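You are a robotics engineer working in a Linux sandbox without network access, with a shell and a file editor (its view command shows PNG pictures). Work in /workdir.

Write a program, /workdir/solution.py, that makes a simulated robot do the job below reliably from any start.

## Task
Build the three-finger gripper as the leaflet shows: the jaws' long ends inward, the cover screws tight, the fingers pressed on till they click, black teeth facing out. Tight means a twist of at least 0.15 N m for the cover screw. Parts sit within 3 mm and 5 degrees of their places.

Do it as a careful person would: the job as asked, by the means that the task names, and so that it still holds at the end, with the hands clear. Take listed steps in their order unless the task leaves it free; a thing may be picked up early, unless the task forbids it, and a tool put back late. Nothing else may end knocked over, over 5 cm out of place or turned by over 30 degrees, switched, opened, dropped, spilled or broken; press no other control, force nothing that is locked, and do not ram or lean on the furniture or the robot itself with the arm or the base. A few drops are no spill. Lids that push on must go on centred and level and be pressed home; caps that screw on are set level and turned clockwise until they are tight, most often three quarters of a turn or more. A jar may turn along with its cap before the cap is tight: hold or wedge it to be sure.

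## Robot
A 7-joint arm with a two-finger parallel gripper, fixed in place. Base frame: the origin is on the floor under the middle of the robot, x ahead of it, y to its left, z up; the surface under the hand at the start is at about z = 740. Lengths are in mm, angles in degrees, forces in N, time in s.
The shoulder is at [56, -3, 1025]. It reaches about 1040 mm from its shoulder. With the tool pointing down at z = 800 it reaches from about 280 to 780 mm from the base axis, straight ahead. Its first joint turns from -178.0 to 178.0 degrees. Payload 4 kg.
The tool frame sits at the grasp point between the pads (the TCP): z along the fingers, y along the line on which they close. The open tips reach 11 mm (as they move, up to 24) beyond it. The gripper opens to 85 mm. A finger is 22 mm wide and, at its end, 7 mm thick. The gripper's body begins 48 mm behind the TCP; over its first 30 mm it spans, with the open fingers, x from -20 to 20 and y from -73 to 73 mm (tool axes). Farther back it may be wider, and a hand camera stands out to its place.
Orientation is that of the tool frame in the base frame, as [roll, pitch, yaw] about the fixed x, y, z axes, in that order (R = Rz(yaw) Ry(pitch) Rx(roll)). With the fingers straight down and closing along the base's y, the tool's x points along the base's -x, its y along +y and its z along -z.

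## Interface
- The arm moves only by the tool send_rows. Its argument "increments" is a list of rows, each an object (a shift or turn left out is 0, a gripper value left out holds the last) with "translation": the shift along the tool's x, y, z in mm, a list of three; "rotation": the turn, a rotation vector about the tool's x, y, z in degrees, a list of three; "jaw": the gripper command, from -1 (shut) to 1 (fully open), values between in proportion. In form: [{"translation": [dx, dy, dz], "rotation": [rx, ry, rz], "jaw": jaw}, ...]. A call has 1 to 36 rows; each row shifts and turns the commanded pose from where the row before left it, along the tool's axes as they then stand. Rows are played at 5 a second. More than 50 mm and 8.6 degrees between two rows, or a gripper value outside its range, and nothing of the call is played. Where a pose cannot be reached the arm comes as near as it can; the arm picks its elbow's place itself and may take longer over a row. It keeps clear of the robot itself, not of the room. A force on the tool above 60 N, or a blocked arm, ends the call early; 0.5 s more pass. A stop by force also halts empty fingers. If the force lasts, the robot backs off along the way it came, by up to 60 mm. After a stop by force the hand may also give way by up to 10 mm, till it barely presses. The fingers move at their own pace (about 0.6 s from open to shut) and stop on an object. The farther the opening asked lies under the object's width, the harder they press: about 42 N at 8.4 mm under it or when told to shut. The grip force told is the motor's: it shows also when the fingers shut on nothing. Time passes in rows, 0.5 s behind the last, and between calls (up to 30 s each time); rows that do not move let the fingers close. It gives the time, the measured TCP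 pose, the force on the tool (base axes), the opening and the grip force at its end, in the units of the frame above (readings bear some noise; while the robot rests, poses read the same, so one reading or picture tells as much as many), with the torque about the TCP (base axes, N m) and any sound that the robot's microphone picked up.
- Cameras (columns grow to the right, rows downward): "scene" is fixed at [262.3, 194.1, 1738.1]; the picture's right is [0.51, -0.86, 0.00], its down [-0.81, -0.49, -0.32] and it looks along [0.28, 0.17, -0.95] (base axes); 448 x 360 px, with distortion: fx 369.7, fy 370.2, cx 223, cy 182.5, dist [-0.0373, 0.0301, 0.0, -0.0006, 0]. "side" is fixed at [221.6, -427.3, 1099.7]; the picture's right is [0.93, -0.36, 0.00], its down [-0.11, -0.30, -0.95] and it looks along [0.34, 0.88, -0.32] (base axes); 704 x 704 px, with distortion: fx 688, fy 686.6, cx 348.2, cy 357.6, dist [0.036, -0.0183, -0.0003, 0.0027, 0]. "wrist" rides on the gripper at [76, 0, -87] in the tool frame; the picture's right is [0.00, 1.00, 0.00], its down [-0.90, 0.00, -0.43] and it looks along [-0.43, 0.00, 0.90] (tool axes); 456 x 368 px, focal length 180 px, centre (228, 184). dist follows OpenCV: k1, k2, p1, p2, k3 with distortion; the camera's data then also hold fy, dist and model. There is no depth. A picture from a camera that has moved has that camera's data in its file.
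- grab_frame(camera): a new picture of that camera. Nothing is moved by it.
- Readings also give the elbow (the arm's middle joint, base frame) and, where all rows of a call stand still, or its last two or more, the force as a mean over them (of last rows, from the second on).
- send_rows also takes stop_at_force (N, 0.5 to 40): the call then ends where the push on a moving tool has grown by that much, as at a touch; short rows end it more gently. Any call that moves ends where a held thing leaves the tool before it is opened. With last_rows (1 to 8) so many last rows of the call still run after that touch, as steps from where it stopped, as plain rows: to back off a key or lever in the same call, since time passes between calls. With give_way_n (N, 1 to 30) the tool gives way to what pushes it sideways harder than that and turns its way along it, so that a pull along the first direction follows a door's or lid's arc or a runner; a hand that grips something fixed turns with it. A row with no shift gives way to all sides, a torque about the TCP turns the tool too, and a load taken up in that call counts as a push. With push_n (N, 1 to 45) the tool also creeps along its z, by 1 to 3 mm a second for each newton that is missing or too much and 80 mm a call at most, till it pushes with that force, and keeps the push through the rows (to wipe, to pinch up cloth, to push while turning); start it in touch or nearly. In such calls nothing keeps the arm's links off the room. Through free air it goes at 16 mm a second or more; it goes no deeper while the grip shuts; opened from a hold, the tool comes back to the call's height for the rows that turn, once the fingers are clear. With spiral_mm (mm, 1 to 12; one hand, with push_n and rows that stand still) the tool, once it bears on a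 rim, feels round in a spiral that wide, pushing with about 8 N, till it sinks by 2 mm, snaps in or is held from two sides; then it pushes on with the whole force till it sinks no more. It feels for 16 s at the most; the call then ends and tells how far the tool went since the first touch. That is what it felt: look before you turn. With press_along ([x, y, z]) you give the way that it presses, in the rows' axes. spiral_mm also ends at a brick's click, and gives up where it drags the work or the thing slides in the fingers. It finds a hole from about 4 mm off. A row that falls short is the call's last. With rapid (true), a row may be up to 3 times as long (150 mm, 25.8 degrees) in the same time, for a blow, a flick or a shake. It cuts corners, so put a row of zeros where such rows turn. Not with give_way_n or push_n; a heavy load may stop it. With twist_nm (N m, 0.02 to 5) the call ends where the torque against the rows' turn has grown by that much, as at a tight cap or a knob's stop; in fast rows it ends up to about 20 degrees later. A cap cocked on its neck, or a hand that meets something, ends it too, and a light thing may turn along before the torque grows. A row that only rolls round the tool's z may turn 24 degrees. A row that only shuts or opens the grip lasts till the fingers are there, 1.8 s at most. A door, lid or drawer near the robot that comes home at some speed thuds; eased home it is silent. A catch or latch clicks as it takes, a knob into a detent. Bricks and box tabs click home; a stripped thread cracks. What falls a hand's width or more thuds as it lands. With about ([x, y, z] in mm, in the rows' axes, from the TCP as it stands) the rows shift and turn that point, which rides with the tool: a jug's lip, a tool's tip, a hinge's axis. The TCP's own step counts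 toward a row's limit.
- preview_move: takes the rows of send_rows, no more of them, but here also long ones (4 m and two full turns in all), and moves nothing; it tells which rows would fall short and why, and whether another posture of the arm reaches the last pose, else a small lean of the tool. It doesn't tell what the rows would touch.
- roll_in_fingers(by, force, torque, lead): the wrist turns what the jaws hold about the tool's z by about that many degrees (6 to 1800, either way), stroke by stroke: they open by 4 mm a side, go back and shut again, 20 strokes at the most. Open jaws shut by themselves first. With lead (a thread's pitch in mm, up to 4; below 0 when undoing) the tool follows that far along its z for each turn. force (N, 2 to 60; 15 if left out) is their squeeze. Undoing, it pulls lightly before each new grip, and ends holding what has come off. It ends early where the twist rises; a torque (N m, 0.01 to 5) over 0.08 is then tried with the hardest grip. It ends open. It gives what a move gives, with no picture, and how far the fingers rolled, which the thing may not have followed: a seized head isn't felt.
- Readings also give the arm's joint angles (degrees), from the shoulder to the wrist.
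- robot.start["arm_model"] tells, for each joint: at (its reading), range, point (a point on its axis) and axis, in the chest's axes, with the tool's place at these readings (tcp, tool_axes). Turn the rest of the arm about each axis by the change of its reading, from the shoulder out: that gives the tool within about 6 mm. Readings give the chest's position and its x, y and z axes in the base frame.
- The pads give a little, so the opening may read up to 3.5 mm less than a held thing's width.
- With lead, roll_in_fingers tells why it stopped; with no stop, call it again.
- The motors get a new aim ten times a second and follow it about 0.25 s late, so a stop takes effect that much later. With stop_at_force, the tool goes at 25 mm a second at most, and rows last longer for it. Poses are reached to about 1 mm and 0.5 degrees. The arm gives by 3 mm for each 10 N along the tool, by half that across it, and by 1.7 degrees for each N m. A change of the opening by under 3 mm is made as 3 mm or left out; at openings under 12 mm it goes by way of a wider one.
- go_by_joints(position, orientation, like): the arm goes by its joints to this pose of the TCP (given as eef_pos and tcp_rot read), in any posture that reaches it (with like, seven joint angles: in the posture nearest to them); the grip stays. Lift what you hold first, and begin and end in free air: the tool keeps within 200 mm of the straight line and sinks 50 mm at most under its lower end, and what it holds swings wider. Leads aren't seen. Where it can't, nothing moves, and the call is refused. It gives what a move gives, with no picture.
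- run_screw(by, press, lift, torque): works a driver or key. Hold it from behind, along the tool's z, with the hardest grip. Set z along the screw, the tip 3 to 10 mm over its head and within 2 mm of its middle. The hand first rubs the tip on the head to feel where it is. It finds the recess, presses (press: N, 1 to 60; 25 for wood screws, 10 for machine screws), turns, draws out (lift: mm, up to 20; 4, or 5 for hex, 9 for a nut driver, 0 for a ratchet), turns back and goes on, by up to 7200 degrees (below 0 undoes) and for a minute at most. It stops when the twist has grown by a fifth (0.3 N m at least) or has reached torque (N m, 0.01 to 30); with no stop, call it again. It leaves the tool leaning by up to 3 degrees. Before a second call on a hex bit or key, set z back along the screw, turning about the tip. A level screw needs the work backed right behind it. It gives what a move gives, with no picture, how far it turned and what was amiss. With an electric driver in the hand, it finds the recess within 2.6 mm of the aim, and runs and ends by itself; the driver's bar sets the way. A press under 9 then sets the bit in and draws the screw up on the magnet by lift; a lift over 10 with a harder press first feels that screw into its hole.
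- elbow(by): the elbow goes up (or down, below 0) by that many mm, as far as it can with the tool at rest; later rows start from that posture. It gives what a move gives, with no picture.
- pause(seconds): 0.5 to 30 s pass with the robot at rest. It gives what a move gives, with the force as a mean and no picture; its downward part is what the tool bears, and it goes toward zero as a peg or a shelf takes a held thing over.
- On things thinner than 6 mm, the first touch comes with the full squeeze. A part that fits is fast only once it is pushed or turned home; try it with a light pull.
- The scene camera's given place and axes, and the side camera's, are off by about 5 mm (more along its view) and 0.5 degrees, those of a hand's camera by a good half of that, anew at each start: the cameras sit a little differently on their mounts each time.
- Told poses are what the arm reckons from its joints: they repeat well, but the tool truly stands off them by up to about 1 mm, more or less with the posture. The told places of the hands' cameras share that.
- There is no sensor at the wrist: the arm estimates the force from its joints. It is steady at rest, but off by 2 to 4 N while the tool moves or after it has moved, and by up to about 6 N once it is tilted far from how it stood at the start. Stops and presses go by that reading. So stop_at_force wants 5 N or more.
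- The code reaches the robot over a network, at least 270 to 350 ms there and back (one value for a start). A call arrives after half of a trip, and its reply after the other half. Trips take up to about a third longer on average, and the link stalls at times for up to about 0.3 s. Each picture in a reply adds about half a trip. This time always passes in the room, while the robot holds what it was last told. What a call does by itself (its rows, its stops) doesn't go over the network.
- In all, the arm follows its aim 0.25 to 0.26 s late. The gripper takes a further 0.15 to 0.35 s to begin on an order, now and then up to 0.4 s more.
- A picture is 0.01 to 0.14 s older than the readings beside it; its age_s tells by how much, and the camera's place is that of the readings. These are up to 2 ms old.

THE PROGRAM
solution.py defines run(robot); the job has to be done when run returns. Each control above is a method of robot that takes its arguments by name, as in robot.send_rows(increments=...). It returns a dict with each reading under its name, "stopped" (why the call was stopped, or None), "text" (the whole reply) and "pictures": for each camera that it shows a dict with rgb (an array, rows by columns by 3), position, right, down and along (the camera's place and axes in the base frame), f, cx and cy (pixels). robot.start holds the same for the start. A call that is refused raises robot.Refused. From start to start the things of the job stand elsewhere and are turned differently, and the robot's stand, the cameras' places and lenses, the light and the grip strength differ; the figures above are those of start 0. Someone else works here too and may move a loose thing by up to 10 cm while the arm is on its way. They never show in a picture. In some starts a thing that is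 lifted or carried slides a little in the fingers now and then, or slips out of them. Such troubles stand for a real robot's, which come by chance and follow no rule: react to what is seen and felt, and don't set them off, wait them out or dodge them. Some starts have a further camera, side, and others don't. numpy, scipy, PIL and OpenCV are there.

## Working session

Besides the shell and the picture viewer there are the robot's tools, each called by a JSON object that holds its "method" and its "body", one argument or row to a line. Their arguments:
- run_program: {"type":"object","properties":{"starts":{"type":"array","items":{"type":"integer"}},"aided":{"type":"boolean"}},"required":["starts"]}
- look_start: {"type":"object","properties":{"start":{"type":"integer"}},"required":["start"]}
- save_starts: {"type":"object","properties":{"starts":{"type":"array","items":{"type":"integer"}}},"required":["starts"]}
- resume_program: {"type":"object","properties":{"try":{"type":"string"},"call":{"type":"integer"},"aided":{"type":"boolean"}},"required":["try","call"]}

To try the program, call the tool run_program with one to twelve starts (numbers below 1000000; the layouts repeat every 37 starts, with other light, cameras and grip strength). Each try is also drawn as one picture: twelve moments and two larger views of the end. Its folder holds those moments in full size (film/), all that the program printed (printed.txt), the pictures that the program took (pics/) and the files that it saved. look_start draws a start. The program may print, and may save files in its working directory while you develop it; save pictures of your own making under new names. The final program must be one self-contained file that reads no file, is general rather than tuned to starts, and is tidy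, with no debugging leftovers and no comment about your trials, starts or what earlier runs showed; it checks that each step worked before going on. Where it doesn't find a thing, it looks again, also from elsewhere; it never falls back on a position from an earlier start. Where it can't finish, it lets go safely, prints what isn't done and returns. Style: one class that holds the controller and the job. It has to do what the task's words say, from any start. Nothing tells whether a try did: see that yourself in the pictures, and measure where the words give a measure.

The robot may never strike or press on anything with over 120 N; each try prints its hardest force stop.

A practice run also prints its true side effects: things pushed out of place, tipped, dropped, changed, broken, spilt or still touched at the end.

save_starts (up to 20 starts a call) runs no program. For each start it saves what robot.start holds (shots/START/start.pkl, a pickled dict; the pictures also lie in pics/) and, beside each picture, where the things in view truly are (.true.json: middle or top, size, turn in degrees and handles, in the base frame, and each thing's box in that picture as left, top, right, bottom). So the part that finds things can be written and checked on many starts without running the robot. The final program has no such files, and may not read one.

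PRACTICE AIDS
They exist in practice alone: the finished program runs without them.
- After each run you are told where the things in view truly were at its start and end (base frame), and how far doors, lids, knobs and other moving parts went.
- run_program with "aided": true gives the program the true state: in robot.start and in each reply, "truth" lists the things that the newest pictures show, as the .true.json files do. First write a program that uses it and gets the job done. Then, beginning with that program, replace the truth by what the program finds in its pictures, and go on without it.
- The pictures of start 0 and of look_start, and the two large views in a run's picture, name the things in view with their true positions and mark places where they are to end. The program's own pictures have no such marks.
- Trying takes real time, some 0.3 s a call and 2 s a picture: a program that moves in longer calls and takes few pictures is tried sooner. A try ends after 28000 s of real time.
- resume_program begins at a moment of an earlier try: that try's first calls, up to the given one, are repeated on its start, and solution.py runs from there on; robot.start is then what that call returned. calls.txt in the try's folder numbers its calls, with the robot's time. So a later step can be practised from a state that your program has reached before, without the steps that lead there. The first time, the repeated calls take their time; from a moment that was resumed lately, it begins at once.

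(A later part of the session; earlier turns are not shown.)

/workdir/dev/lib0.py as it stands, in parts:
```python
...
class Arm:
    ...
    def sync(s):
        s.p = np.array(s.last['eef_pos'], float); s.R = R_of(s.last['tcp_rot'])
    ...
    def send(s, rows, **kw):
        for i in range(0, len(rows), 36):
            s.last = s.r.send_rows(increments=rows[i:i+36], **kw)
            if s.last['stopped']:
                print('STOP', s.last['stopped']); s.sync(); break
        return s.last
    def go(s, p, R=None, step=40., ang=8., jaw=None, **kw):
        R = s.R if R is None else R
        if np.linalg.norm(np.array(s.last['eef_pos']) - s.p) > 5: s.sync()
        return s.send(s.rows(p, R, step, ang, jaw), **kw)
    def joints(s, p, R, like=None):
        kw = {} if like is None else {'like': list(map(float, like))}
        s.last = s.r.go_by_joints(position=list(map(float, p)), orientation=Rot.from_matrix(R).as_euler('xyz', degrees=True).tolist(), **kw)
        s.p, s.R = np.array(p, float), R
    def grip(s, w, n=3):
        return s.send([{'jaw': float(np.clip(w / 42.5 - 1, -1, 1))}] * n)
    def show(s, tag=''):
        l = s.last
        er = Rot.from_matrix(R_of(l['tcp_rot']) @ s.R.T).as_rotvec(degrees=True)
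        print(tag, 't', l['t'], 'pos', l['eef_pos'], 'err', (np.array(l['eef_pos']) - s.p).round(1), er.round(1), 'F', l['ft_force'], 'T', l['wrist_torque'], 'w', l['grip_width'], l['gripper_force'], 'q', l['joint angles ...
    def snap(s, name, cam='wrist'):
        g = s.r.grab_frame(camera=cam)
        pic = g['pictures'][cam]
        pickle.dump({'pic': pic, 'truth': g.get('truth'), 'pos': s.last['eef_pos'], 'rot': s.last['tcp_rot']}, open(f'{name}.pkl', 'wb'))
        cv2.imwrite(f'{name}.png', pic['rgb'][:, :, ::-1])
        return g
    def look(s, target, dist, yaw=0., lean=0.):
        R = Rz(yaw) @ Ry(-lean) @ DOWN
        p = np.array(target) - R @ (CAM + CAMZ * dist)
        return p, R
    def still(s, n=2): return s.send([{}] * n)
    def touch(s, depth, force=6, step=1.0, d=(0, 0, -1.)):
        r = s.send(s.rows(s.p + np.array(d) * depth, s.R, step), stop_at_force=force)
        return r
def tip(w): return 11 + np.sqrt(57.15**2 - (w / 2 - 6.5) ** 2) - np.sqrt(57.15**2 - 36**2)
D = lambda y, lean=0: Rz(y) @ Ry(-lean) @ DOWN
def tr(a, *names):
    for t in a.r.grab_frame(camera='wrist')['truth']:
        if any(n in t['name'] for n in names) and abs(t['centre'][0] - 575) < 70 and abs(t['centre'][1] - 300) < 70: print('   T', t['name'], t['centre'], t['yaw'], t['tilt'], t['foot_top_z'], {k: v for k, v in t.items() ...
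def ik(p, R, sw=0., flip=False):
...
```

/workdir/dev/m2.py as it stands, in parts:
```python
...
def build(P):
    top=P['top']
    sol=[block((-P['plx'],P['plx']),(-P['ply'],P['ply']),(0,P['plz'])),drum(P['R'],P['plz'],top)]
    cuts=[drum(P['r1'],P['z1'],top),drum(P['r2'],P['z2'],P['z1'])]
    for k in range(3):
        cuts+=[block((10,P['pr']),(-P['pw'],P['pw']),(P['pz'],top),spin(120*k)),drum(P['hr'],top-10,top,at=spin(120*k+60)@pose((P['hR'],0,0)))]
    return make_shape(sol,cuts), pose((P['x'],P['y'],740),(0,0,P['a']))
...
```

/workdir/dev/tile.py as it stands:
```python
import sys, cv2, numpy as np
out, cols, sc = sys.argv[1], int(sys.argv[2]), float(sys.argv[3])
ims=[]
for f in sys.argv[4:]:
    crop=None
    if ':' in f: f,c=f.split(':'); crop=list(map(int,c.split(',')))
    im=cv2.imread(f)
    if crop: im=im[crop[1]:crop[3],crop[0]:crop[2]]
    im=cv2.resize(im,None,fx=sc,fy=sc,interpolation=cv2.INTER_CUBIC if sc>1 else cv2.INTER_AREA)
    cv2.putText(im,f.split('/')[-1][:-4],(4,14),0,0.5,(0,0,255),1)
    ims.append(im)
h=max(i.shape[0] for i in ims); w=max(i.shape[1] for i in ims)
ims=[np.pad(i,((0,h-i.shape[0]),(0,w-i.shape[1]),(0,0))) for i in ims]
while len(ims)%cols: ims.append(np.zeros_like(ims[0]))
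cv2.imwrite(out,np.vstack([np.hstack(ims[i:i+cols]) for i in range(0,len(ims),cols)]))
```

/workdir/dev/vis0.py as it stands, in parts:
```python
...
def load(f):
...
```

```bash
cd /workdir; cp dev/lib0.py solution.py; cat >> solution.py <<'E'

def run(robot):
    a = Arm(robot); a.last = robot.send_rows(increments=[{}]); a.sync()
    def say(r): print({k: v for k, v in r.items() if k not in ('text', 'truth', 'pictures', 'chest axes', 'chest position', 'elbow')}); print(r['text'][:600])
    r = robot.roll_in_fingers(by=720, force=15, torque=0.25, lead=1.25); say(r); a.last = r; a.sync(); tr(a, 'screw')
    # own stroke with a hard grip
    a.send([{'rotation': [0, 0, -20]}] * 4); a.sync(); a.grip(0, 2); a.still(3); a.show('pre')
    for k in range(6):
        a.last = robot.send_rows(increments=[{'rotation': [0, 0, 2]}] * 2 + [{}] * 3); a.sync(); a.show('tw')
    tr(a, 'screw')
    a.grip(26); a.go(a.p + [0, 0, 90])
    def J(p, R, **k):
        q = ik(np.array(p, float), R, **k); a.joints(p, R, q); a.show('J')
    def at(xy, z, w, R=None): return np.array([*xy, z]) - (a.R if R is None else R)[:, 2] * tip(w)
    u = lambda d: np.array([np.cos(np.radians(d)), np.sin(np.radians(d))])
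    def T(name, near):
        ts = [t for t in robot.grab_frame(camera='scene')['truth'] + robot.grab_frame(camera='wrist')['truth'] if name in t['name']]
        t = min(ts, key=lambda t: np.linalg.norm(np.array(t['centre'][:2]) - near)); print('  T', t); return t
    C = np.array([684., 424]); y = -157
    J([600, 400, 950], D(y - 90))
    G = C + 19 * u(y + 90); R = D(y - 90, -48)
    a.go(at(G, 880, 28, R), R, jaw=46 / 42.5 - 1); a.go(at(G, 775, 28)); a.go(at(G, 750, 28), step=6); a.grip(0, 2); a.show('grip'); a.snap('held0')
    a.go(a.p + [0, 0, 140], step=20); a.show('lift'); a.snap('held1')
    if a.last['grip_width'] < 20: return
    P = np.array([450., 60]); R = D(-180, 42)
    a.go([450, 100, 920], D(-180, 0))
    a.go(at(P, 850, 28, R), R); a.go(at(P, 762, 28)); a.still(); a.snap('stand0'); a.snap('stand0_s', 'side'); a.touch(20, 6, 1.5); a.show('stand'); a.snap('stand'); a.grip(46); a.go(a.p - 50 * a.R[:, 2]); a.go(a.p + [0, 0, 50])
    t = T('finger', P); C = np.array(t['centre'][:2])
    for i, (y, l) in enumerate(((-180, 0), (-250, 0), (-110, 0), (-180, 15))):
        a.go(*a.look([*C, 770], 175, y, l)); a.still(); a.snap(f'up_v{i}')
    if t['tilt'] > 10: return
    gy = -180 + (t['yaw'] + 90) % 180 - 90
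    R = D(gy); a.grip(40)
    a.go(at(C, 830, 22, R), R); a.go(at(C, 770, 22)); a.go(at(C, 746, 22), step=6); a.grip(0, 2); a.show('grip'); a.snap('held2a'); a.go(at(C, 870, 22)); a.still(); a.snap('held2')
    Q = np.array([575., 300]) + 42 * u(60 - 60)
    fy = 0 if abs((t['yaw'] + 180) % 360 - 180) < 90 else 180
    a.go(at(Q, 870, 22), D(gy + (fy - t['yaw']))); a.go(at(Q, 846, 22)); a.still(); a.snap('over'); a.snap('over_s', 'side'); a.show()
    a.touch(30, 6, 1); a.show('touch'); print(a.last['text'][:300])
    for i in range(9):
        a.go(a.p + [0, 0, -1.5]); a.show('push'); print([l for l in a.last['text'].splitlines() if 'sound' in l or 'click' in l], [k for k in a.last if 'sound' in k])
        if a.last['ft_force'][2] > 35: break
    a.snap('pressed'); a.go(a.p + [0, 0, 8]); a.show(); a.grip(40); a.go(a.p + [0, 0, 90]); T('finger', Q); T('jaw', Q); a.snap('done'); a.snap('done_s', 'side')
E
```

```text
(no output)
```

{"method": "resume_program", "body": {
  "try": "runs/008_start0",
  "call": 169,
  "aided": true
}}

```text
start 0: the program ran to its end; ended at 474 s after 23 calls; force stops 0; side effects: none; picture: runs/011_start0/film.png
truly, at the start (base frame, mm): gripper piston middle [459.0, 316.0, 772.0], turned -107.0 degrees; bronze gland ring middle [456.0, 454.0, 744.0], turned -145.0 degrees; wedge cone middle [480.0, 681.0, 747.0], turned -31.0 degrees; gripper cover middle [616.0, 577.0, 750.0], turned -2.0 degrees; base jaw middle [462.0, 225.0, 757.0], turned -91.0 degrees; base jaw middle [359.0, 38.0, 757.0], turned -33.0 degrees; base jaw middle [624.0, 113.0, 757.0], turned -92.0 degrees; gripper finger middle [684.0, 424.0, 750.0], turned -157.0 degrees; cover screw middle [700.0, 142.0, 773.0], turned -90.0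 degrees; gripper finger middle [584.0, 205.0, 750.0], turned -93.0 degrees; cover screw middle [700.0, 106.0, 773.0], turned -90.0 degrees; gripper finger middle [678.0, 268.0, 750.0], turned -143.0 degrees; cover screw middle [700.0, 70.0, 773.0], turned -90.0 degrees; yellow t-handle hex key middle [700.0, 8.0, 800.0], turned 180.0 degrees
truly, at the end (base frame, mm): gripper piston middle [575.0, 300.0, 804.0], turned -108.0 degrees; wedge cone middle [575.0, 300.0, 804.0], turned -58.0 degrees; gripper cover middle [576.0, 300.0, 822.0], turned -90.0 degrees; base jaw middle [557.0, 331.0, 815.0], turned 120.0 degrees; base jaw middle [611.0, 300.0, 815.0], turned 0.0 degrees; base jaw middle [557.0, 269.0, 815.0], turned -120.0 degrees; gripper finger middle [684.0, 424.0, 750.0], turned -157.0 degrees; cover screw middle [531.0, 300.0, 815.0], turned -112.0 degrees; gripper finger middle [584.0, 205.0, 750.0], turned -93.0 degrees; cover screw middle [700.0, 106.0, 773.0], turned -90.0 degrees; gripper finger middle [678.0, 268.0, 750.0], turned -143.0 degrees; cover screw middle [700.0, 70.0, 773.0], turned -90.0 degrees; gripper leaflet middle [901.0, 362.0, 873.0], turned -89.0 degrees; yellow t-handle hex key middle [700.0, 8.0, 800.0], turned 180.0 degrees
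1.17, -0.54, -0.73], 'wrist_torque': [0.05, -0.11, 0.0], 'grip_width': 18.4, 'gripper_force': 0.0, 'joint angles': [27.7, 44.7, -9.0, 78.5, 8.0, 57.2, -1.7], 'fingers rolled': 399.0, 'strokes': 5}
t: 438.7
eef_pos: [530.5, 299.9, 846.5]
tcp_rot: [179.6, -0.2, 36.6]
ft_force: [-1.1, -0.6, -0.7]
mean force: [-1.17, -0.54, -0.73]
wrist_torque: [0.05, -0.11, 0.0]
grip_width: 18.4
gripper_force: 0.0
joint angles: [27.7, 44.7, -9.0, 78.5, 8.0, 57.2, -1.7]
elbow: [324.0, 132.0, 1325.0]
chest position: [-0.0, 0.0, 1024.7]
chest axes: [[1.0, 0.0, 0.0], [0.0, 1.0, 0.0], [0.0, 0.0, 1.0]]
fingers rolled: 399.0
strokes: 5
stopped: the twist at the wrist rose to the torque asked for
   T cover screw [531.0, 300.0, 815.0] -112.0 0 [804.0, 826.0] {}
pre t 443.9 pos [530.8, 299.7, 846.1] err [-0.3  0.3 -0.3] [-0.1  0.  -0.2] F [-1.1, 0.3, -0.6] T [-0.14, -0.19, -0.12] w 12.8 41.4 q [3.8, 60.6, -63.6, 77.4, 54.7, 74.2, 47.1]
tw t 445.7 pos [530.7, 299.9, 846.1] err [0. 0. 0.] [0. 0. 0.] F [-1.1, 0.7, -0.2] T [-0.13, -0.13, -0.06] w 12.8 42.3 q [4.1, 60.2, -62.8, 77.4, 54.0, 73.8, 43.6]
tw t 447.5 pos [530.8, 299.5, 846.1] err [0. 0. 0.] [0. 0. 0.] F [-1.0, -0.5, 0.0] T [-0.01, -0.11, -0.09] w 12.4 41.7 q [4.3, 59.9, -62.0, 77.3, 53.2, 73.4, 40.1]
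tw t 449.3 pos [530.9, 299.4, 846.1] err [0. 0. 0.] [0. 0. 0.] F [-0.5, -0.9, -0.3] T [0.04, -0.06, -0.05] w 12.1 42.3 q [4.5, 59.5, -61.1, 77.3, 52.4, 73.0, 36.5]
tw t 451.1 pos [530.9, 299.3, 846.1] err [0. 0. 0.] [0. 0. 0.] F [-0.9, -0.4, -0.9] T [-0.1, -0.08, 0.04] w 11.6 42.1 q [4.7, 59.1, -60.3, 77.2, 51.7, 72.6, 33.2]
tw t 452.8 pos [530.8, 299.4, 846.1] err [0. 0. 0.] [0. 0. 0.] F [-0.8, -1.8, -0.7] T [-0.2, -0.35, 0.2] w 11.6 41.4 q [5.1, 58.7, -59.3, 77.1, 50.9, 72.2, 29.6]
tw t 454.6 pos [530.8, 299.7, 846.1] err [0. 0. 0.] [0. 0. 0.] F [-1.3, -0.6, -0.3] T [-0.09, -0.35, 0.28] w 12.1 41.8 q [5.4, 58.3, -58.5, 77.1, 50.3, 71.8, 26.3]
   T cover screw [531.0, 300.0, 815.0] -112.0 0 [804.0, 826.0] {}
J t 465.8 pos [599.7, 400.1, 950.8] err [-0.3  0.1  0.8] [-0.   0.1  0.1] F [-1.5, 0.2, 0.1] T [-0.13, -0.34, -0.04] w 25.7 0.1 q [36.6, 58.3, 0.8, 29.0, -0.7, 92.7, -103.1]
grip t 471.6 pos [621.7, 404.0, 922.7] err [-63.  -18.4 157.1] [31.9 12.8  0.3] F [-0.8, -0.3, -0.3] T [0.02, -0.18, 0.21] w 0.0 31.4 q [41.6, 73.3, 8.9, 2.1, 5.1, 107.7, -104.4]
lift t 473.2 pos [622.3, 403.6, 921.3] err [-62.4 -18.8  15.7] [31.2 12.3  0.3] F [-0.8, -0.4, -0.3] T [0.03, -0.09, 0.26] w 0.0 31.7 q [41.9, 73.5, 9.3, 2.1, 5.5, 107.7, -104.5]
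```

```bash
cd /workdir; cp dev/lib0.py solution.py; cat >> solution.py <<'E'

def run(robot):
    a = Arm(robot); a.last = robot.send_rows(increments=[{}]); a.sync()
    a.grip(26); a.go(a.p + [0, 0, 90])
    def J(p, R, **k):
        q = ik(np.array(p, float), R, **k); a.joints(p, R, q); a.show('J')
    def at(xy, z, w, R=None): return np.array([*xy, z]) - (a.R if R is None else R)[:, 2] * tip(w)
    u = lambda d: np.array([np.cos(np.radians(d)), np.sin(np.radians(d))])
    def T(name, near):
        ts = [t for t in robot.grab_frame(camera='wrist')['truth'] if name in t['name']]
        t = min(ts, key=lambda t: np.linalg.norm(np.array(t['centre'][:2]) - near)); print('  T', t); return t
    C = np.array([684., 424]); y = -157
    R = Rot.from_rotvec(12 * np.r_[u(35 - 90), 0], degrees=True).as_matrix() @ D(y - 90)
    J([600, 400, 900], D(y - 90))
    G = C + 18 * u(y + 90); R = D(y - 90)
    a.go(at(G, 800, 28, R), R, jaw=46 / 42.5 - 1); a.go(at(G, 775, 28)); a.go(at(G, 745, 28), step=6); a.grip(0, 2); a.show('grip'); a.snap('held00')
    a.go(a.p + [0, 0, 110], step=20); a.show('lift')
    P = np.array([450., 60])
    a.go(at((480, 200), 855, 28), D(-210)); a.go(at(P, 800, 28), D(-180)); a.go(at(P, 752, 28)); a.touch(14, 6, 1.5); a.show('down'); a.grip(46); a.go(a.p + [0, 0, 40])
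    t = T('finger', P); C = np.array(t['centre'][:2]); y = t['yaw']
    G = C + 19 * u(y + 90); R = D(y - 90, -48)
    a.go(at(G, 790, 28, R), R, jaw=46 / 42.5 - 1); a.go(at(G, 775, 28)); a.go(at(G, 750, 28), step=6); a.grip(0, 2); a.show('grip'); a.snap('held0')
    a.go(a.p + [0, 0, 60], step=20); a.show('lift'); a.snap('held1')
    if a.last['grip_width'] < 20: return
    R = D(-180, 42)
    a.go(at(P, 800, 28, R), R); a.go(at(P, 762, 28)); a.still(); a.snap('stand0'); a.snap('stand0_s', 'side'); a.touch(20, 6, 1.5); a.show('stand'); a.snap('stand'); a.grip(46); a.go(a.p - 50 * a.R[:, 2]); a.go(a.p + [0, 0, 50])
    t = T('finger', P); C = np.array(t['centre'][:2])
    for i, (y, l) in enumerate(((-180, 0), (-250, 0), (-110, 0), (-180, 15))):
        a.go(*a.look([*C, 770], 175, y, l)); a.still(); a.snap(f'up_v{i}')
    if t['tilt'] > 10: return
    gy = -180 + (t['yaw'] + 90) % 180 - 90
    R = D(gy); a.grip(40)
    a.go(at(C, 830, 22, R), R); a.go(at(C, 770, 22)); a.go(at(C, 746, 22), step=6); a.grip(0, 2); a.show('grip'); a.snap('held2a'); a.go(at(C, 870, 22)); a.still(); a.snap('held2')
    Q = np.array([575., 300]) + 42 * u(0)
    a.go(at(Q, 870, 22), D(-180 + (gy - t['yaw'] + 360) % 360 - 180 if 0 else gy - t['yaw'])); a.go(at(Q, 846, 22)); a.still(); a.snap('over'); a.snap('over_s', 'side'); a.show()
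    a.touch(30, 6, 1); a.show('touch')
    for i in range(9):
        a.go(a.p + [0, 0, -1.5]); a.show('push'); print([l for l in a.last['text'].splitlines() if 'sound' in l or 'click' in l], [k for k in a.last if 'sound' in k])
        if a.last['ft_force'][2] > 35: break
    a.snap('pressed'); a.go(a.p + [0, 0, 8]); a.show(); a.grip(40); a.go(a.p + [0, 0, 90]); T('finger', Q); T('jaw', Q); a.snap('done'); a.snap('done_s', 'side')
E
```

```text
(no output)
```

{"method": "resume_program", "body": {
  "try": "runs/008_start0",
  "call": 169,
  "aided": true
}}

```text
start 0: the program ran to its end; ended at 430 s after 24 calls; force stops 2, the hardest at 74 N; side effects: none; picture: runs/012_start0/film.png
truly, at the start (base frame, mm): gripper piston middle [459.0, 316.0, 772.0], turned -107.0 degrees; bronze gland ring middle [456.0, 454.0, 744.0], turned -145.0 degrees; wedge cone middle [480.0, 681.0, 747.0], turned -31.0 degrees; gripper cover middle [616.0, 577.0, 750.0], turned -2.0 degrees; base jaw middle [462.0, 225.0, 757.0], turned -91.0 degrees; base jaw middle [359.0, 38.0, 757.0], turned -33.0 degrees; base jaw middle [624.0, 113.0, 757.0], turned -92.0 degrees; gripper finger middle [684.0, 424.0, 750.0], turned -157.0 degrees; cover screw middle [700.0, 142.0, 773.0], turned -90.0 degrees; gripper finger middle [584.0, 205.0, 750.0], turned -93.0 degrees; cover screw middle [700.0, 106.0, 773.0], turned -90.0 degrees; gripper finger middle [678.0, 268.0, 750.0], turned -143.0 degrees; cover screw middle [700.0, 70.0, 773.0], turned -90.0 degrees; yellow t-handle hex key middle [700.0, 8.0, 800.0], turned 180.0 degrees
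truly, at the end (base frame, mm): gripper piston middle [575.0, 300.0, 804.0], turned -112.0 degrees; gripper cover middle [576.0, 300.0, 822.0], turned -89.0 degrees; base jaw middle [557.0, 331.0, 815.0], turned 120.0 degrees; base jaw middle [611.0, 300.0, 815.0], turned 0.0 degrees; base jaw middle [558.0, 269.0, 815.0], turned -120.0 degrees; gripper finger middle [765.0, 393.0, 750.0], turned -151.0 degrees; cover screw middle [531.0, 300.0, 816.0], turned -79.0 degrees; gripper finger middle [584.0, 205.0, 750.0], turned -93.0 degrees; cover screw middle [700.0, 106.0, 773.0], turned -90.0 degrees; gripper finger middle [678.0, 268.0, 750.0], turned -143.0 degrees; cover screw middle [700.0, 70.0, 773.0], turned -90.0 degrees; yellow t-handle hex key middle [700.0, 8.0, 800.0], turned 180.0 degrees; gripper leaflet middle [901.0, 362.0, 873.0], turned -89.0 degrees
J t 397.2 pos [600.1, 399.5, 900.0] err [ 0.1 -0.5  0. ] [-0.   0.1 -0. ] F [-0.6, -0.1, -0.9] T [-0.06, -0.19, 0.06] w 26.4 0.1 q [36.7, 58.6, 1.3, 37.6, -1.2, 83.9, -102.9]
grip t 405.3 pos [671.1, 403.5, 816.6] err [-19.9  -3.9  48.3] [ 0.5 -0.7 -0. ] F [-1.6, 0.0, -0.8] T [-0.16, -0.31, 0.14] w 0.0 34.2 q [33.5, 81.0, 11.4, 2.1, -11.4, 96.1, -100.1]
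lift t 407.2 pos [671.6, 403.2, 824.2] err [-19.4  -4.2 -54.1] [ 0.7 -0.9 -0. ] F [-0.2, 0.7, -0.4] T [-0.19, -0.06, 0.05] w 0.0 34.0 q [33.4, 80.4, 12.1, 2.0, -12.1, 96.5, -100.0]
STOP stopped in row 10: the force on the tool changed by as much as was asked; the commanded pose now lies on the row's line, as far along as the tool got
down t 416.4 pos [450.4, 59.8, 763.7] err [0. 0. 0.] [0. 0. 0.] F [-1.1, 0.3, 1.1] T [-0.08, -0.12, 0.18] w 0.0 33.8 q [6.5, 38.1, -2.8, 116.3, 3.9, 25.8, -12.1]
  T {'name': 'gripper finger', 'centre': [584.0, 205.0, 750.0], 'size': [28.0, 22.0, 56.0], 'yaw': -93.0, 'tilt': 93, 'foot_top_z': [738.0, 763.0]}
STOP stopped in row 1: the force on the tool passed its limit at 74 N (the readings are from after the stop); the commanded pose is now the measured one
STOP stopped in row 7: the force on the tool passed its limit at 69 N (the readings are from after the stop); the commanded pose is now the measured one
grip t 427.1 pos [579.6, 199.3, 803.2] err [ 1.  -0.6 -1.9] [-1.4 -0.6 -0.8] F [-0.4, 2.5, -0.6] T [-0.43, -0.31, 0.04] w 0.0 30.7 q [53.5, 49.1, 31.1, 128.5, -4.3, -35.7, -40.3]
lift t 428.9 pos [578.5, 200.7, 863.8] err [-0.1  0.8 -1.3] [-1.4 -0.6 -0.8] F [0.0, 2.2, -0.9] T [-0.42, -0.22, -0.15] w 0.0 31.3 q [56.1, 38.9, 34.4, 128.2, -3.7, -25.9, -36.3]
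```

```bash
cd /workdir; cut -c1-250 runs/012_start0/printed.txt
```

```text
J t 397.2 pos [600.1, 399.5, 900.0] err [ 0.1 -0.5  0. ] [-0.   0.1 -0. ] F [-0.6, -0.1, -0.9] T [-0.06, -0.19, 0.06] w 26.4 0.1 q [36.7, 58.6, 1.3, 37.6, -1.2, 83.9, -102.9]
grip t 405.3 pos [671.1, 403.5, 816.6] err [-19.9  -3.9  48.3] [ 0.5 -0.7 -0. ] F [-1.6, 0.0, -0.8] T [-0.16, -0.31, 0.14] w 0.0 34.2 q [33.5, 81.0, 11.4, 2.1, -11.4, 96.1, -100.1]
lift t 407.2 pos [671.6, 403.2, 824.2] err [-19.4  -4.2 -54.1] [ 0.7 -0.9 -0. ] F [-0.2, 0.7, -0.4] T [-0.19, -0.06, 0.05] w 0.0 34.0 q [33.4, 80.4, 12.1, 2.0, -12.1, 96.5, -100.0]
STOP stopped in row 10: the force on the tool changed by as much as was asked; the commanded pose now lies on the row's line, as far along as the tool got
down t 416.4 pos [450.4, 59.8, 763.7] err [0. 0. 0.] [0. 0. 0.] F [-1.1, 0.3, 1.1] T [-0.08, -0.12, 0.18] w 0.0 33.8 q [6.5, 38.1, -2.8, 116.3, 3.9, 25.8, -12.1]
  T {'name': 'gripper finger', 'centre': [584.0, 205.0, 750.0], 'size': [28.0, 22.0, 56.0], 'yaw': -93.0, 'tilt': 93, 'foot_top_z': [738.0, 763.0]}
STOP stopped in row 1: the force on the tool passed its limit at 74 N (the readings are from after the stop); the commanded pose is now the measured one
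STOP stopped in row 7: the force on the tool passed its limit at 69 N (the readings are from after the stop); the commanded pose is now the measured one
grip t 427.1 pos [579.6, 199.3, 803.2] err [ 1.  -0.6 -1.9] [-1.4 -0.6 -0.8] F [-0.4, 2.5, -0.6] T [-0.43, -0.31, 0.04] w 0.0 30.7 q [53.5, 49.1, 31.1, 128.5, -4.3, -35.7, -40.3]
lift t 428.9 pos [578.5, 200.7, 863.8] err [-0.1  0.8 -1.3] [-1.4 -0.6 -0.8] F [0.0, 2.2, -0.9] T [-0.42, -0.22, -0.15] w 0.0 31.3 q [56.1, 38.9, 34.4, 128.2, -3.7, -25.9, -36.3]
```

```bash
cd /workdir; python3 dev/tile.py view/a.png 5 0.85 $(for i in 0 1 2 3 4 5 6 7 8 9 10 11 12 13 14 15 16 17 18 19; do echo shots/$i/pics/000_scene.png; done); python3 - <<'E'
import pickle,numpy as np,json
for i in range(37):
    s=pickle.load(open(f'shots/{i}/start.pkl','rb'))
    m=s['arm_model']
    th={}
    for c in ('scene','wrist','side'):
        try:
            for t in json.load(open(f'shots/{i}/pics/000_{c}.true.json'))['things']: th[(t['name'],tuple(t['centre']))]=t
        except FileNotFoundError: pass
    lf=[(t['centre'],t['yaw']) for t in th.values() if 'leaflet' in t['name']]
    sc=[t['centre'][:2] for t in th.values() if 'screw' in t['name']]
    print(i,s['eef_pos'],s['chest position'],np.round(s['joint angles']).astype(int),list(s['pictures']),lf,len(th),np.mean(sc,0).round() if sc else None, np.round(s['pictures']['scene']['position']))
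print(m)
E
```

```text
0 [429.0, 26.7, 1083.6] [-0.0, 0.0, 1024.7] [-51  32 -91  89  32  91 141] ['scene', 'wrist', 'side'] [] 14 [700. 106.] [ 262.  194. 1738.]
1 [284.8, 360.5, 1059.9] [-0.1, -0.2, 1024.8] [ 56  16  -2  85   0  79 122] ['scene', 'wrist', 'side'] [] 13 [700. -94.] [ 402. -436. 1641.]
2 [414.9, 197.9, 1036.1] [0.1, -0.1, 1024.5] [  1  18 -38  91  11  75 140] ['scene', 'wrist', 'side'] [] 13 [700. -94.] [ -17. -446. 1404.]
3 [494.2, -178.1, 1027.0] [0.3, 0.3, 1024.7] [   4   26   42   82  -18   78 -142] ['scene', 'wrist', 'side'] [] 14 [700. -94.] [  33.  809. 1764.]
4 [452.0, -84.9, 1081.4] [-0.1, 0.0, 1024.8] [   2   12   18   86   -4   82 -163] ['scene', 'wrist', 'side'] [] 14 [ 700. -194.] [ 180. -561. 1535.]
5 [461.3, 287.6, 1032.3] [-0.0, -0.0, 1025.0] [ 28  27 -12  75   6  79 140] ['scene', 'wrist', 'side'] [] 13 [700.   6.] [ 149. -332. 1545.]
6 [323.9, 327.0, 1057.4] [-0.1, -0.0, 1024.8] [ 51  15   0  86   0  78 129] ['scene', 'wrist', 'side'] [] 13 [700. 106.] [ 449. -328. 1570.]
7 [473.9, -57.5, 1095.4] [-0.0, -0.2, 1024.9] [  17   15   34   82   -9   86 -163] ['scene', 'wrist', 'side'] [] 14 [750.  56.] [ 346.  979. 1426.]
8 [517.9, 5.2, 1027.7] [0.2, 0.0, 1024.8] [-38  37 -68  82  34  84 150] ['scene', 'wrist', 'side'] [([850.0, 149.0, 873.0], -89.0)] 15 [700.   6.] [ -79.  891. 1706.]
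9 [469.8, 84.8, 1023.6] [0.1, 0.0, 1024.7] [-30  29 -65  90  27  78 142] ['scene', 'wrist', 'side'] [] 14 [700.   6.] [  98.  792. 1487.]
10 [234.6, 393.5, 1106.9] [-0.1, 0.0, 1024.6] [ 66  16   0  76   0  88 114] ['scene', 'wrist', 'side'] [] 13 [700.   6.] [ 301. -404. 1547.]
11 [388.0, 261.0, 1017.5] [0.1, 0.2, 1025.0] [ 27  18 -15  92   5  71 137] ['scene', 'wrist', 'side'] [] 14 [700. 106.] [ 227.  783. 1613.]
12 [434.2, 152.0, 1031.4] [0.2, 0.1, 1024.8] [-19  24 -60  91  22  77 137] ['scene', 'wrist', 'side'] [] 13 [700. -94.] [ 365. -542. 1557.]
13 [496.6, -220.0, 1043.8] [-0.0, -0.0, 1024.8] [  -6   27   35   75  -15   82 -140] ['scene', 'wrist', 'side'] [] 14 [750.   6.] [ 154.  538. 1633.]
14 [457.3, -130.9, 1037.1] [-0.1, -0.0, 1024.9] [  18   20   51   91  -16   77 -145] ['scene', 'wrist', 'side'] [] 14 [700. -94.] [ 130. 1134. 1532.]
15 [205.2, 420.4, 1071.3] [-0.2, 0.3, 1024.9] [ 73  18   3  79  -1  82 110] ['scene', 'wrist', 'side'] [] 13 [700.  56.] [ 174. -351. 1545.]
16 [330.9, 319.5, 1073.0] [-0.0, 0.0, 1024.7] [ 49  15   0  84   0  81 130] ['scene', 'wrist', 'side'] [] 13 [700. 106.] [ 136. -376. 1867.]
17 [493.3, 240.1, 1073.1] [-0.1, 0.0, 1024.9] [ 14  28 -26  68  12  87 142] ['scene', 'wrist', 'side'] [] 13 [700.   6.] [ 155. -374. 1459.]
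18 [379.1, 334.7, 1033.0] [-0.0, 0.0, 1024.9] [ 46  22   0  82   0  77 134] ['scene', 'wrist', 'side'] [] 13 [700.   6.] [ 134. -425. 1396.]
19 [485.0, -114.9, 1043.6] [0.1, 0.0, 1024.8] [  19   23   50   86  -18   80 -147] ['scene', 'wrist', 'side'] [] 14 [700.   6.] [-106.  993. 1701.]
20 [477.6, -1.2, 1076.1] [0.0, -0.0, 1024.9] [-43  28 -70  82  26  87 155] ['scene', 'wrist', 'side'] [] 14 [700.   6.] [ 252.  736. 1555.]
21 [246.9, 359.3, 1032.7] [-0.2, -0.0, 1024.7] [ 60  14  -3  92   1  73 117] ['scene', 'wrist', 'side'] [] 13 [700. -94.] [ 279. -561. 1893.]
22 [386.2, 251.2, 1116.0] [-0.1, -0.1, 1024.9] [ 34  14  -4  78   1  88 142] ['scene', 'wrist', 'side'] [] 13 [700. 106.] [ -19.  740. 1638.]
23 [346.0, 315.5, 1012.5] [-0.1, 0.1, 1024.9] [ 48  18   0  91   0  71 132] ['scene', 'wrist', 'side'] [] 13 [700. -94.] [ 143. -803. 1695.]
24 [459.7, 5.2, 1113.8] [0.0, 0.0, 1024.7] [-47  33 -86  79  33  97 147] ['scene', 'wrist', 'side'] [] 14 [700. -44.] [ -31.  725. 1428.]
25 [543.0, 19.4, 1012.0] [0.1, 0.1, 1024.9] [-28  34 -52  79  27  80 155] ['scene', 'wrist', 'side'] [] 13 [ 499. -562.] [ -95. -588. 1500.]
26 [424.0, -176.8, 1082.1] [0.0, -0.2, 1024.8] [  -3   13   30   86   -7   82 -147] ['scene', 'wrist', 'side'] [] 14 [700.   6.] [  14.  704. 1368.]
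27 [504.5, 148.0, 1108.8] [0.0, 0.0, 1024.8] [ -7  27 -44  67  18  93 147] ['scene', 'wrist', 'side'] [] 13 [700. -94.] [ 309. -543. 1407.]
28 [454.1, -47.3, 1047.2] [-0.2, -0.0, 1024.7] [-137  -41  -83   90  -41   94 -127] ['scene', 'wrist', 'side'] [] 14 [700.   6.] [ 220.  739. 1559.]
29 [518.9, -162.1, 1012.0] [-0.2, 0.0, 1024.8] [   5   29   40   80  -19   78 -144] ['scene', 'wrist', 'side'] [] 14 [ 700. -194.] [ 374.  752. 1471.]
30 [458.4, 291.7, 1065.9] [-0.1, -0.1, 1024.7] [ 31  26  -9  70   4  85 141] ['scene', 'wrist', 'side'] [] 13 [700.   6.] [  55. -355. 1431.]
31 [289.2, 391.0, 1031.2] [-0.1, -0.1, 1024.8] [ 58  21  -2  84   1  76 120] ['scene', 'wrist', 'side'] [] 13 [700.   6.] [ 279. -392. 1646.]
32 [467.5, -167.3, 1023.4] [-0.2, 0.1, 1024.9] [   8   22   44   88  -16   76 -142] ['scene', 'wrist', 'side'] [] 14 [700.   6.] [ 334.  673. 1637.]
33 [470.2, 48.5, 1030.4] [0.1, 0.0, 1024.7] [-35  28 -64  90  25  78 149] ['scene', 'wrist', 'side'] [] 14 [700. -94.] [ 117.  545. 1613.]
34 [460.7, 5.3, 1044.0] [-0.1, -0.0, 1024.9] [-48  46 -97  90  46  95 132] ['scene', 'wrist', 'side'] [] 14 [700. 106.] [   0.  690. 1590.]
35 [448.8, 99.3, 1068.9] [-0.2, 0.1, 1024.8] [-30  24 -66  86  22  84 143] ['scene', 'wrist', 'side'] [] 14 [700.   6.] [ 355. -486. 1462.]
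36 [384.2, 252.2, 1116.1] [0.1, -0.0, 1024.7] [ 33  14  -6  78   2  88 141] ['scene', 'wrist', 'side'] [] 13 [700.  56.] [  99. -639. 1724.]
{'at': [32.87, 13.48, -6.38, 78.17, 1.45, 88.42, 140.91], 'range': [[-175.0, 175.0], [-126.0, 126.0], [-175.0, 175.0], [2.0, 145.0], [-175.0, 175.0], [-117.0, 117.0], [-175.0, 175.0]], 'point': [[60.0, 0.0, -128.4], [62.9, -4.5, 0.0], [107.6, 16.8, 204.6], [144.8, 48.3, 409.3], [302.4, 184.7, 403.8], [384.4, 251.7, 400.9], [384.3, 251.9, 233.4]], 'axis': [[0.0, 0.0, 1.0], [-0.5428, 0.8399, 0.0], [-0.1958, -0.1266, -0.9724], [-0.6302, 0.776, 0.0259], [-0.7755, -0.6307, 0.0274], [-0.6309, 0.7758, 0.0006], [0.0002, -0.0006, 1.0]], 'slides': [False, False, False, False, False, False, False], 'tcp': [384.3, 252.0, 91.4], 'tool_axes': [[-1.0, -0.0004, 0.0002], [-0.0004, 1.0, 0.0006], [-0.0002, 0.0006, -1.0]]}
```

View /workdir/view/a.png

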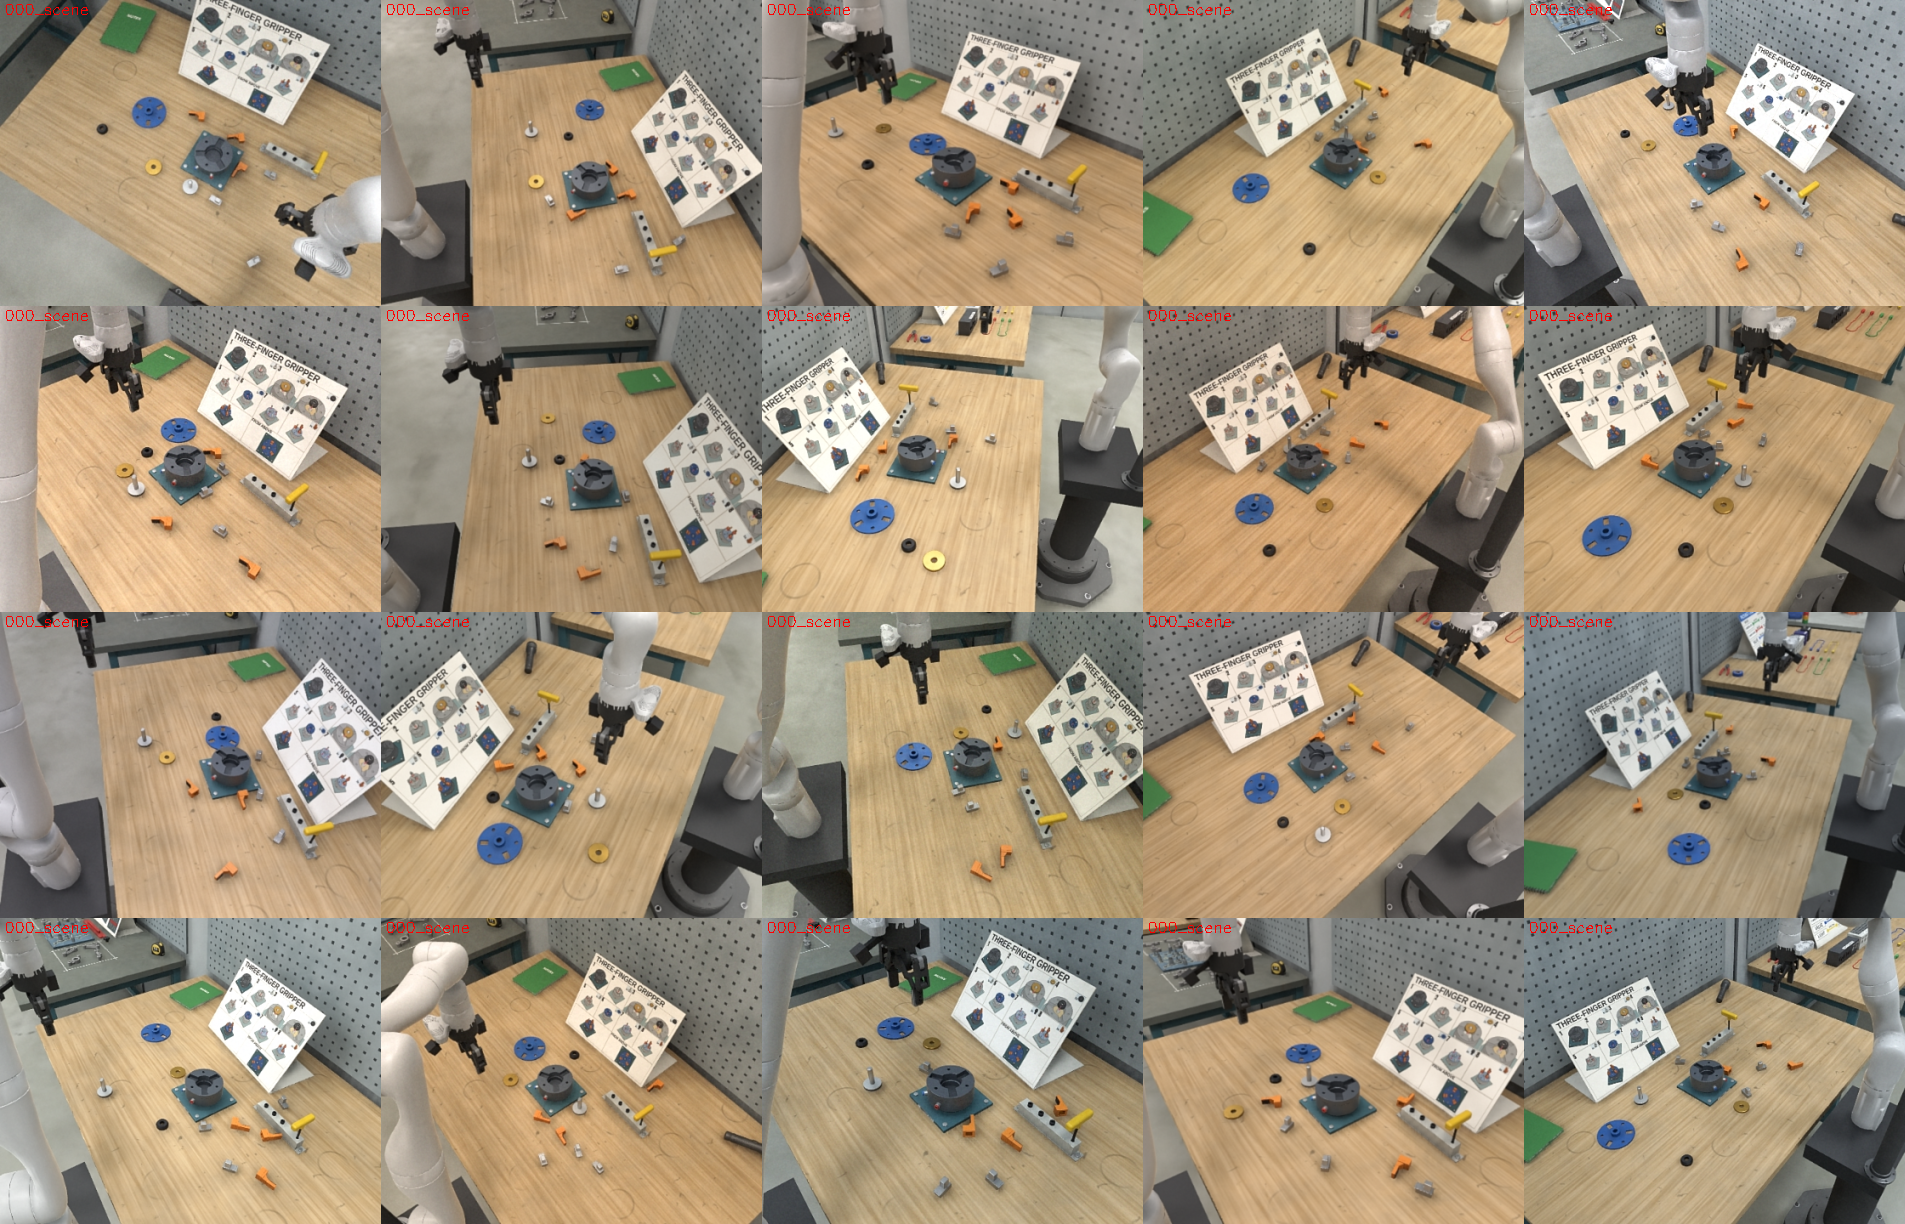

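```bash
cd /workdir; cat dev/m2.py | head -60; cat dev/m1.py | head -40
python3 dev/tile.py view/a.png 3 1.3 $(ls runs/005_start0/h[0-5].png)
```

```text
from vis0 import *
vs=[load(f'../runs/005_start0/h{i}.pkl') for i in range(9)]
def build(P):
    top=P['top']
    sol=[block((-P['plx'],P['plx']),(-P['ply'],P['ply']),(0,P['plz'])),drum(P['R'],P['plz'],top)]
    cuts=[drum(P['r1'],P['z1'],top),drum(P['r2'],P['z2'],P['z1'])]
    for k in range(3):
        cuts+=[block((10,P['pr']),(-P['pw'],P['pw']),(P['pz'],top),spin(120*k)),drum(P['hr'],top-10,top,at=spin(120*k+60)@pose((P['hR'],0,0)))]
    return make_shape(sol,cuts), pose((P['x'],P['y'],740),(0,0,P['a']))
P=dict(x=575,y=301,a=0,top=77,plx=76,ply=76,plz=13,R=60,r1=28,z1=50,r2=25,z2=28,pr=55,pw=9.5,pz=63,hr=4.2,hR=44)
G=grip_shape(85)
oth=lambda v:[(G,v.tool,2)]
cams=[f'c{k}' for k in range(6)]
prior={**{f'c{k}':(0,30) for k in range(3)},**{f'c{k}':(0,3) for k in range(3,6)}}
pv=[f'v{i}_{k}' for i in range(9) for k in range(6)]
prior.update({k:(0,1.5 if int(k[-1])<3 else 0.3) for k in pv})
bundle(vs,build,P,['x','y','a','top','plx','ply','plz','R']+cams,(6,5,4,3),prior,oth)
print({k:round(float(v),2) for k,v in P.items()})
bundle(vs,build,P,[k for k in P],(3,3,2,2),prior,oth)
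print({k:round(float(v),2) for k,v in P.items()})
bundle(vs,build,P,[k for k in P]+pv,(2,1.5,1.5),prior,oth)
print({k:round(float(v),2) for k,v in P.items()})
s,T=build(P)
tile([overlay(vs[i],[(s,T,oth(vs[i]))],3,box=210) for i in (0,1,3,4,7,8)],3,'../view/a.png')
from vis0 import *
vs=[load(f'../runs/005_start0/h{i}.pkl') for i in range(9)]
np.set_printoptions(precision=2,suppress=True)
print(inverse(vs[0].tool)@vs[0].told); print(inverse(vs[3].tool)@vs[3].told)
def tri(obs):
    A=0;b=0
    for v,px in obs:
        d=unit(v.frame[:3,:3]@np.r_[(np.array(px)-v.c)/v.f,1]); M=np.eye(3)-np.outer(d,d); A=A+M; b=b+M@v.frame[:3,3]
    return np.linalg.solve(A,b)
def P(x,y,c,r): return ((x-624*c)/2.6+108,(y-546*r)/2.6+80)
print('hole near fittings',tri([(vs[8],P(1462,729,2,1)),(vs[7],P(791,869,1,1)),(vs[4],P(391,706,0,1)),(vs[0],P(334,421,0,0))]))
print('hole',tri([(vs[8],P(1591,918,2,1)),(vs[7],P(1027,869,1,1)),(vs[4],P(264,904,0,1)),(vs[0],P(340,221,0,0))]))
for p in (P(1278,596,2,1),P(1693,598,2,1)): print(backproject(vs[8],p,748))
print(tri([(vs[8],P(1693,598,2,1)),(vs[7],P(836,584,1,1)),(vs[0],P(154,308,0,0))]))
```

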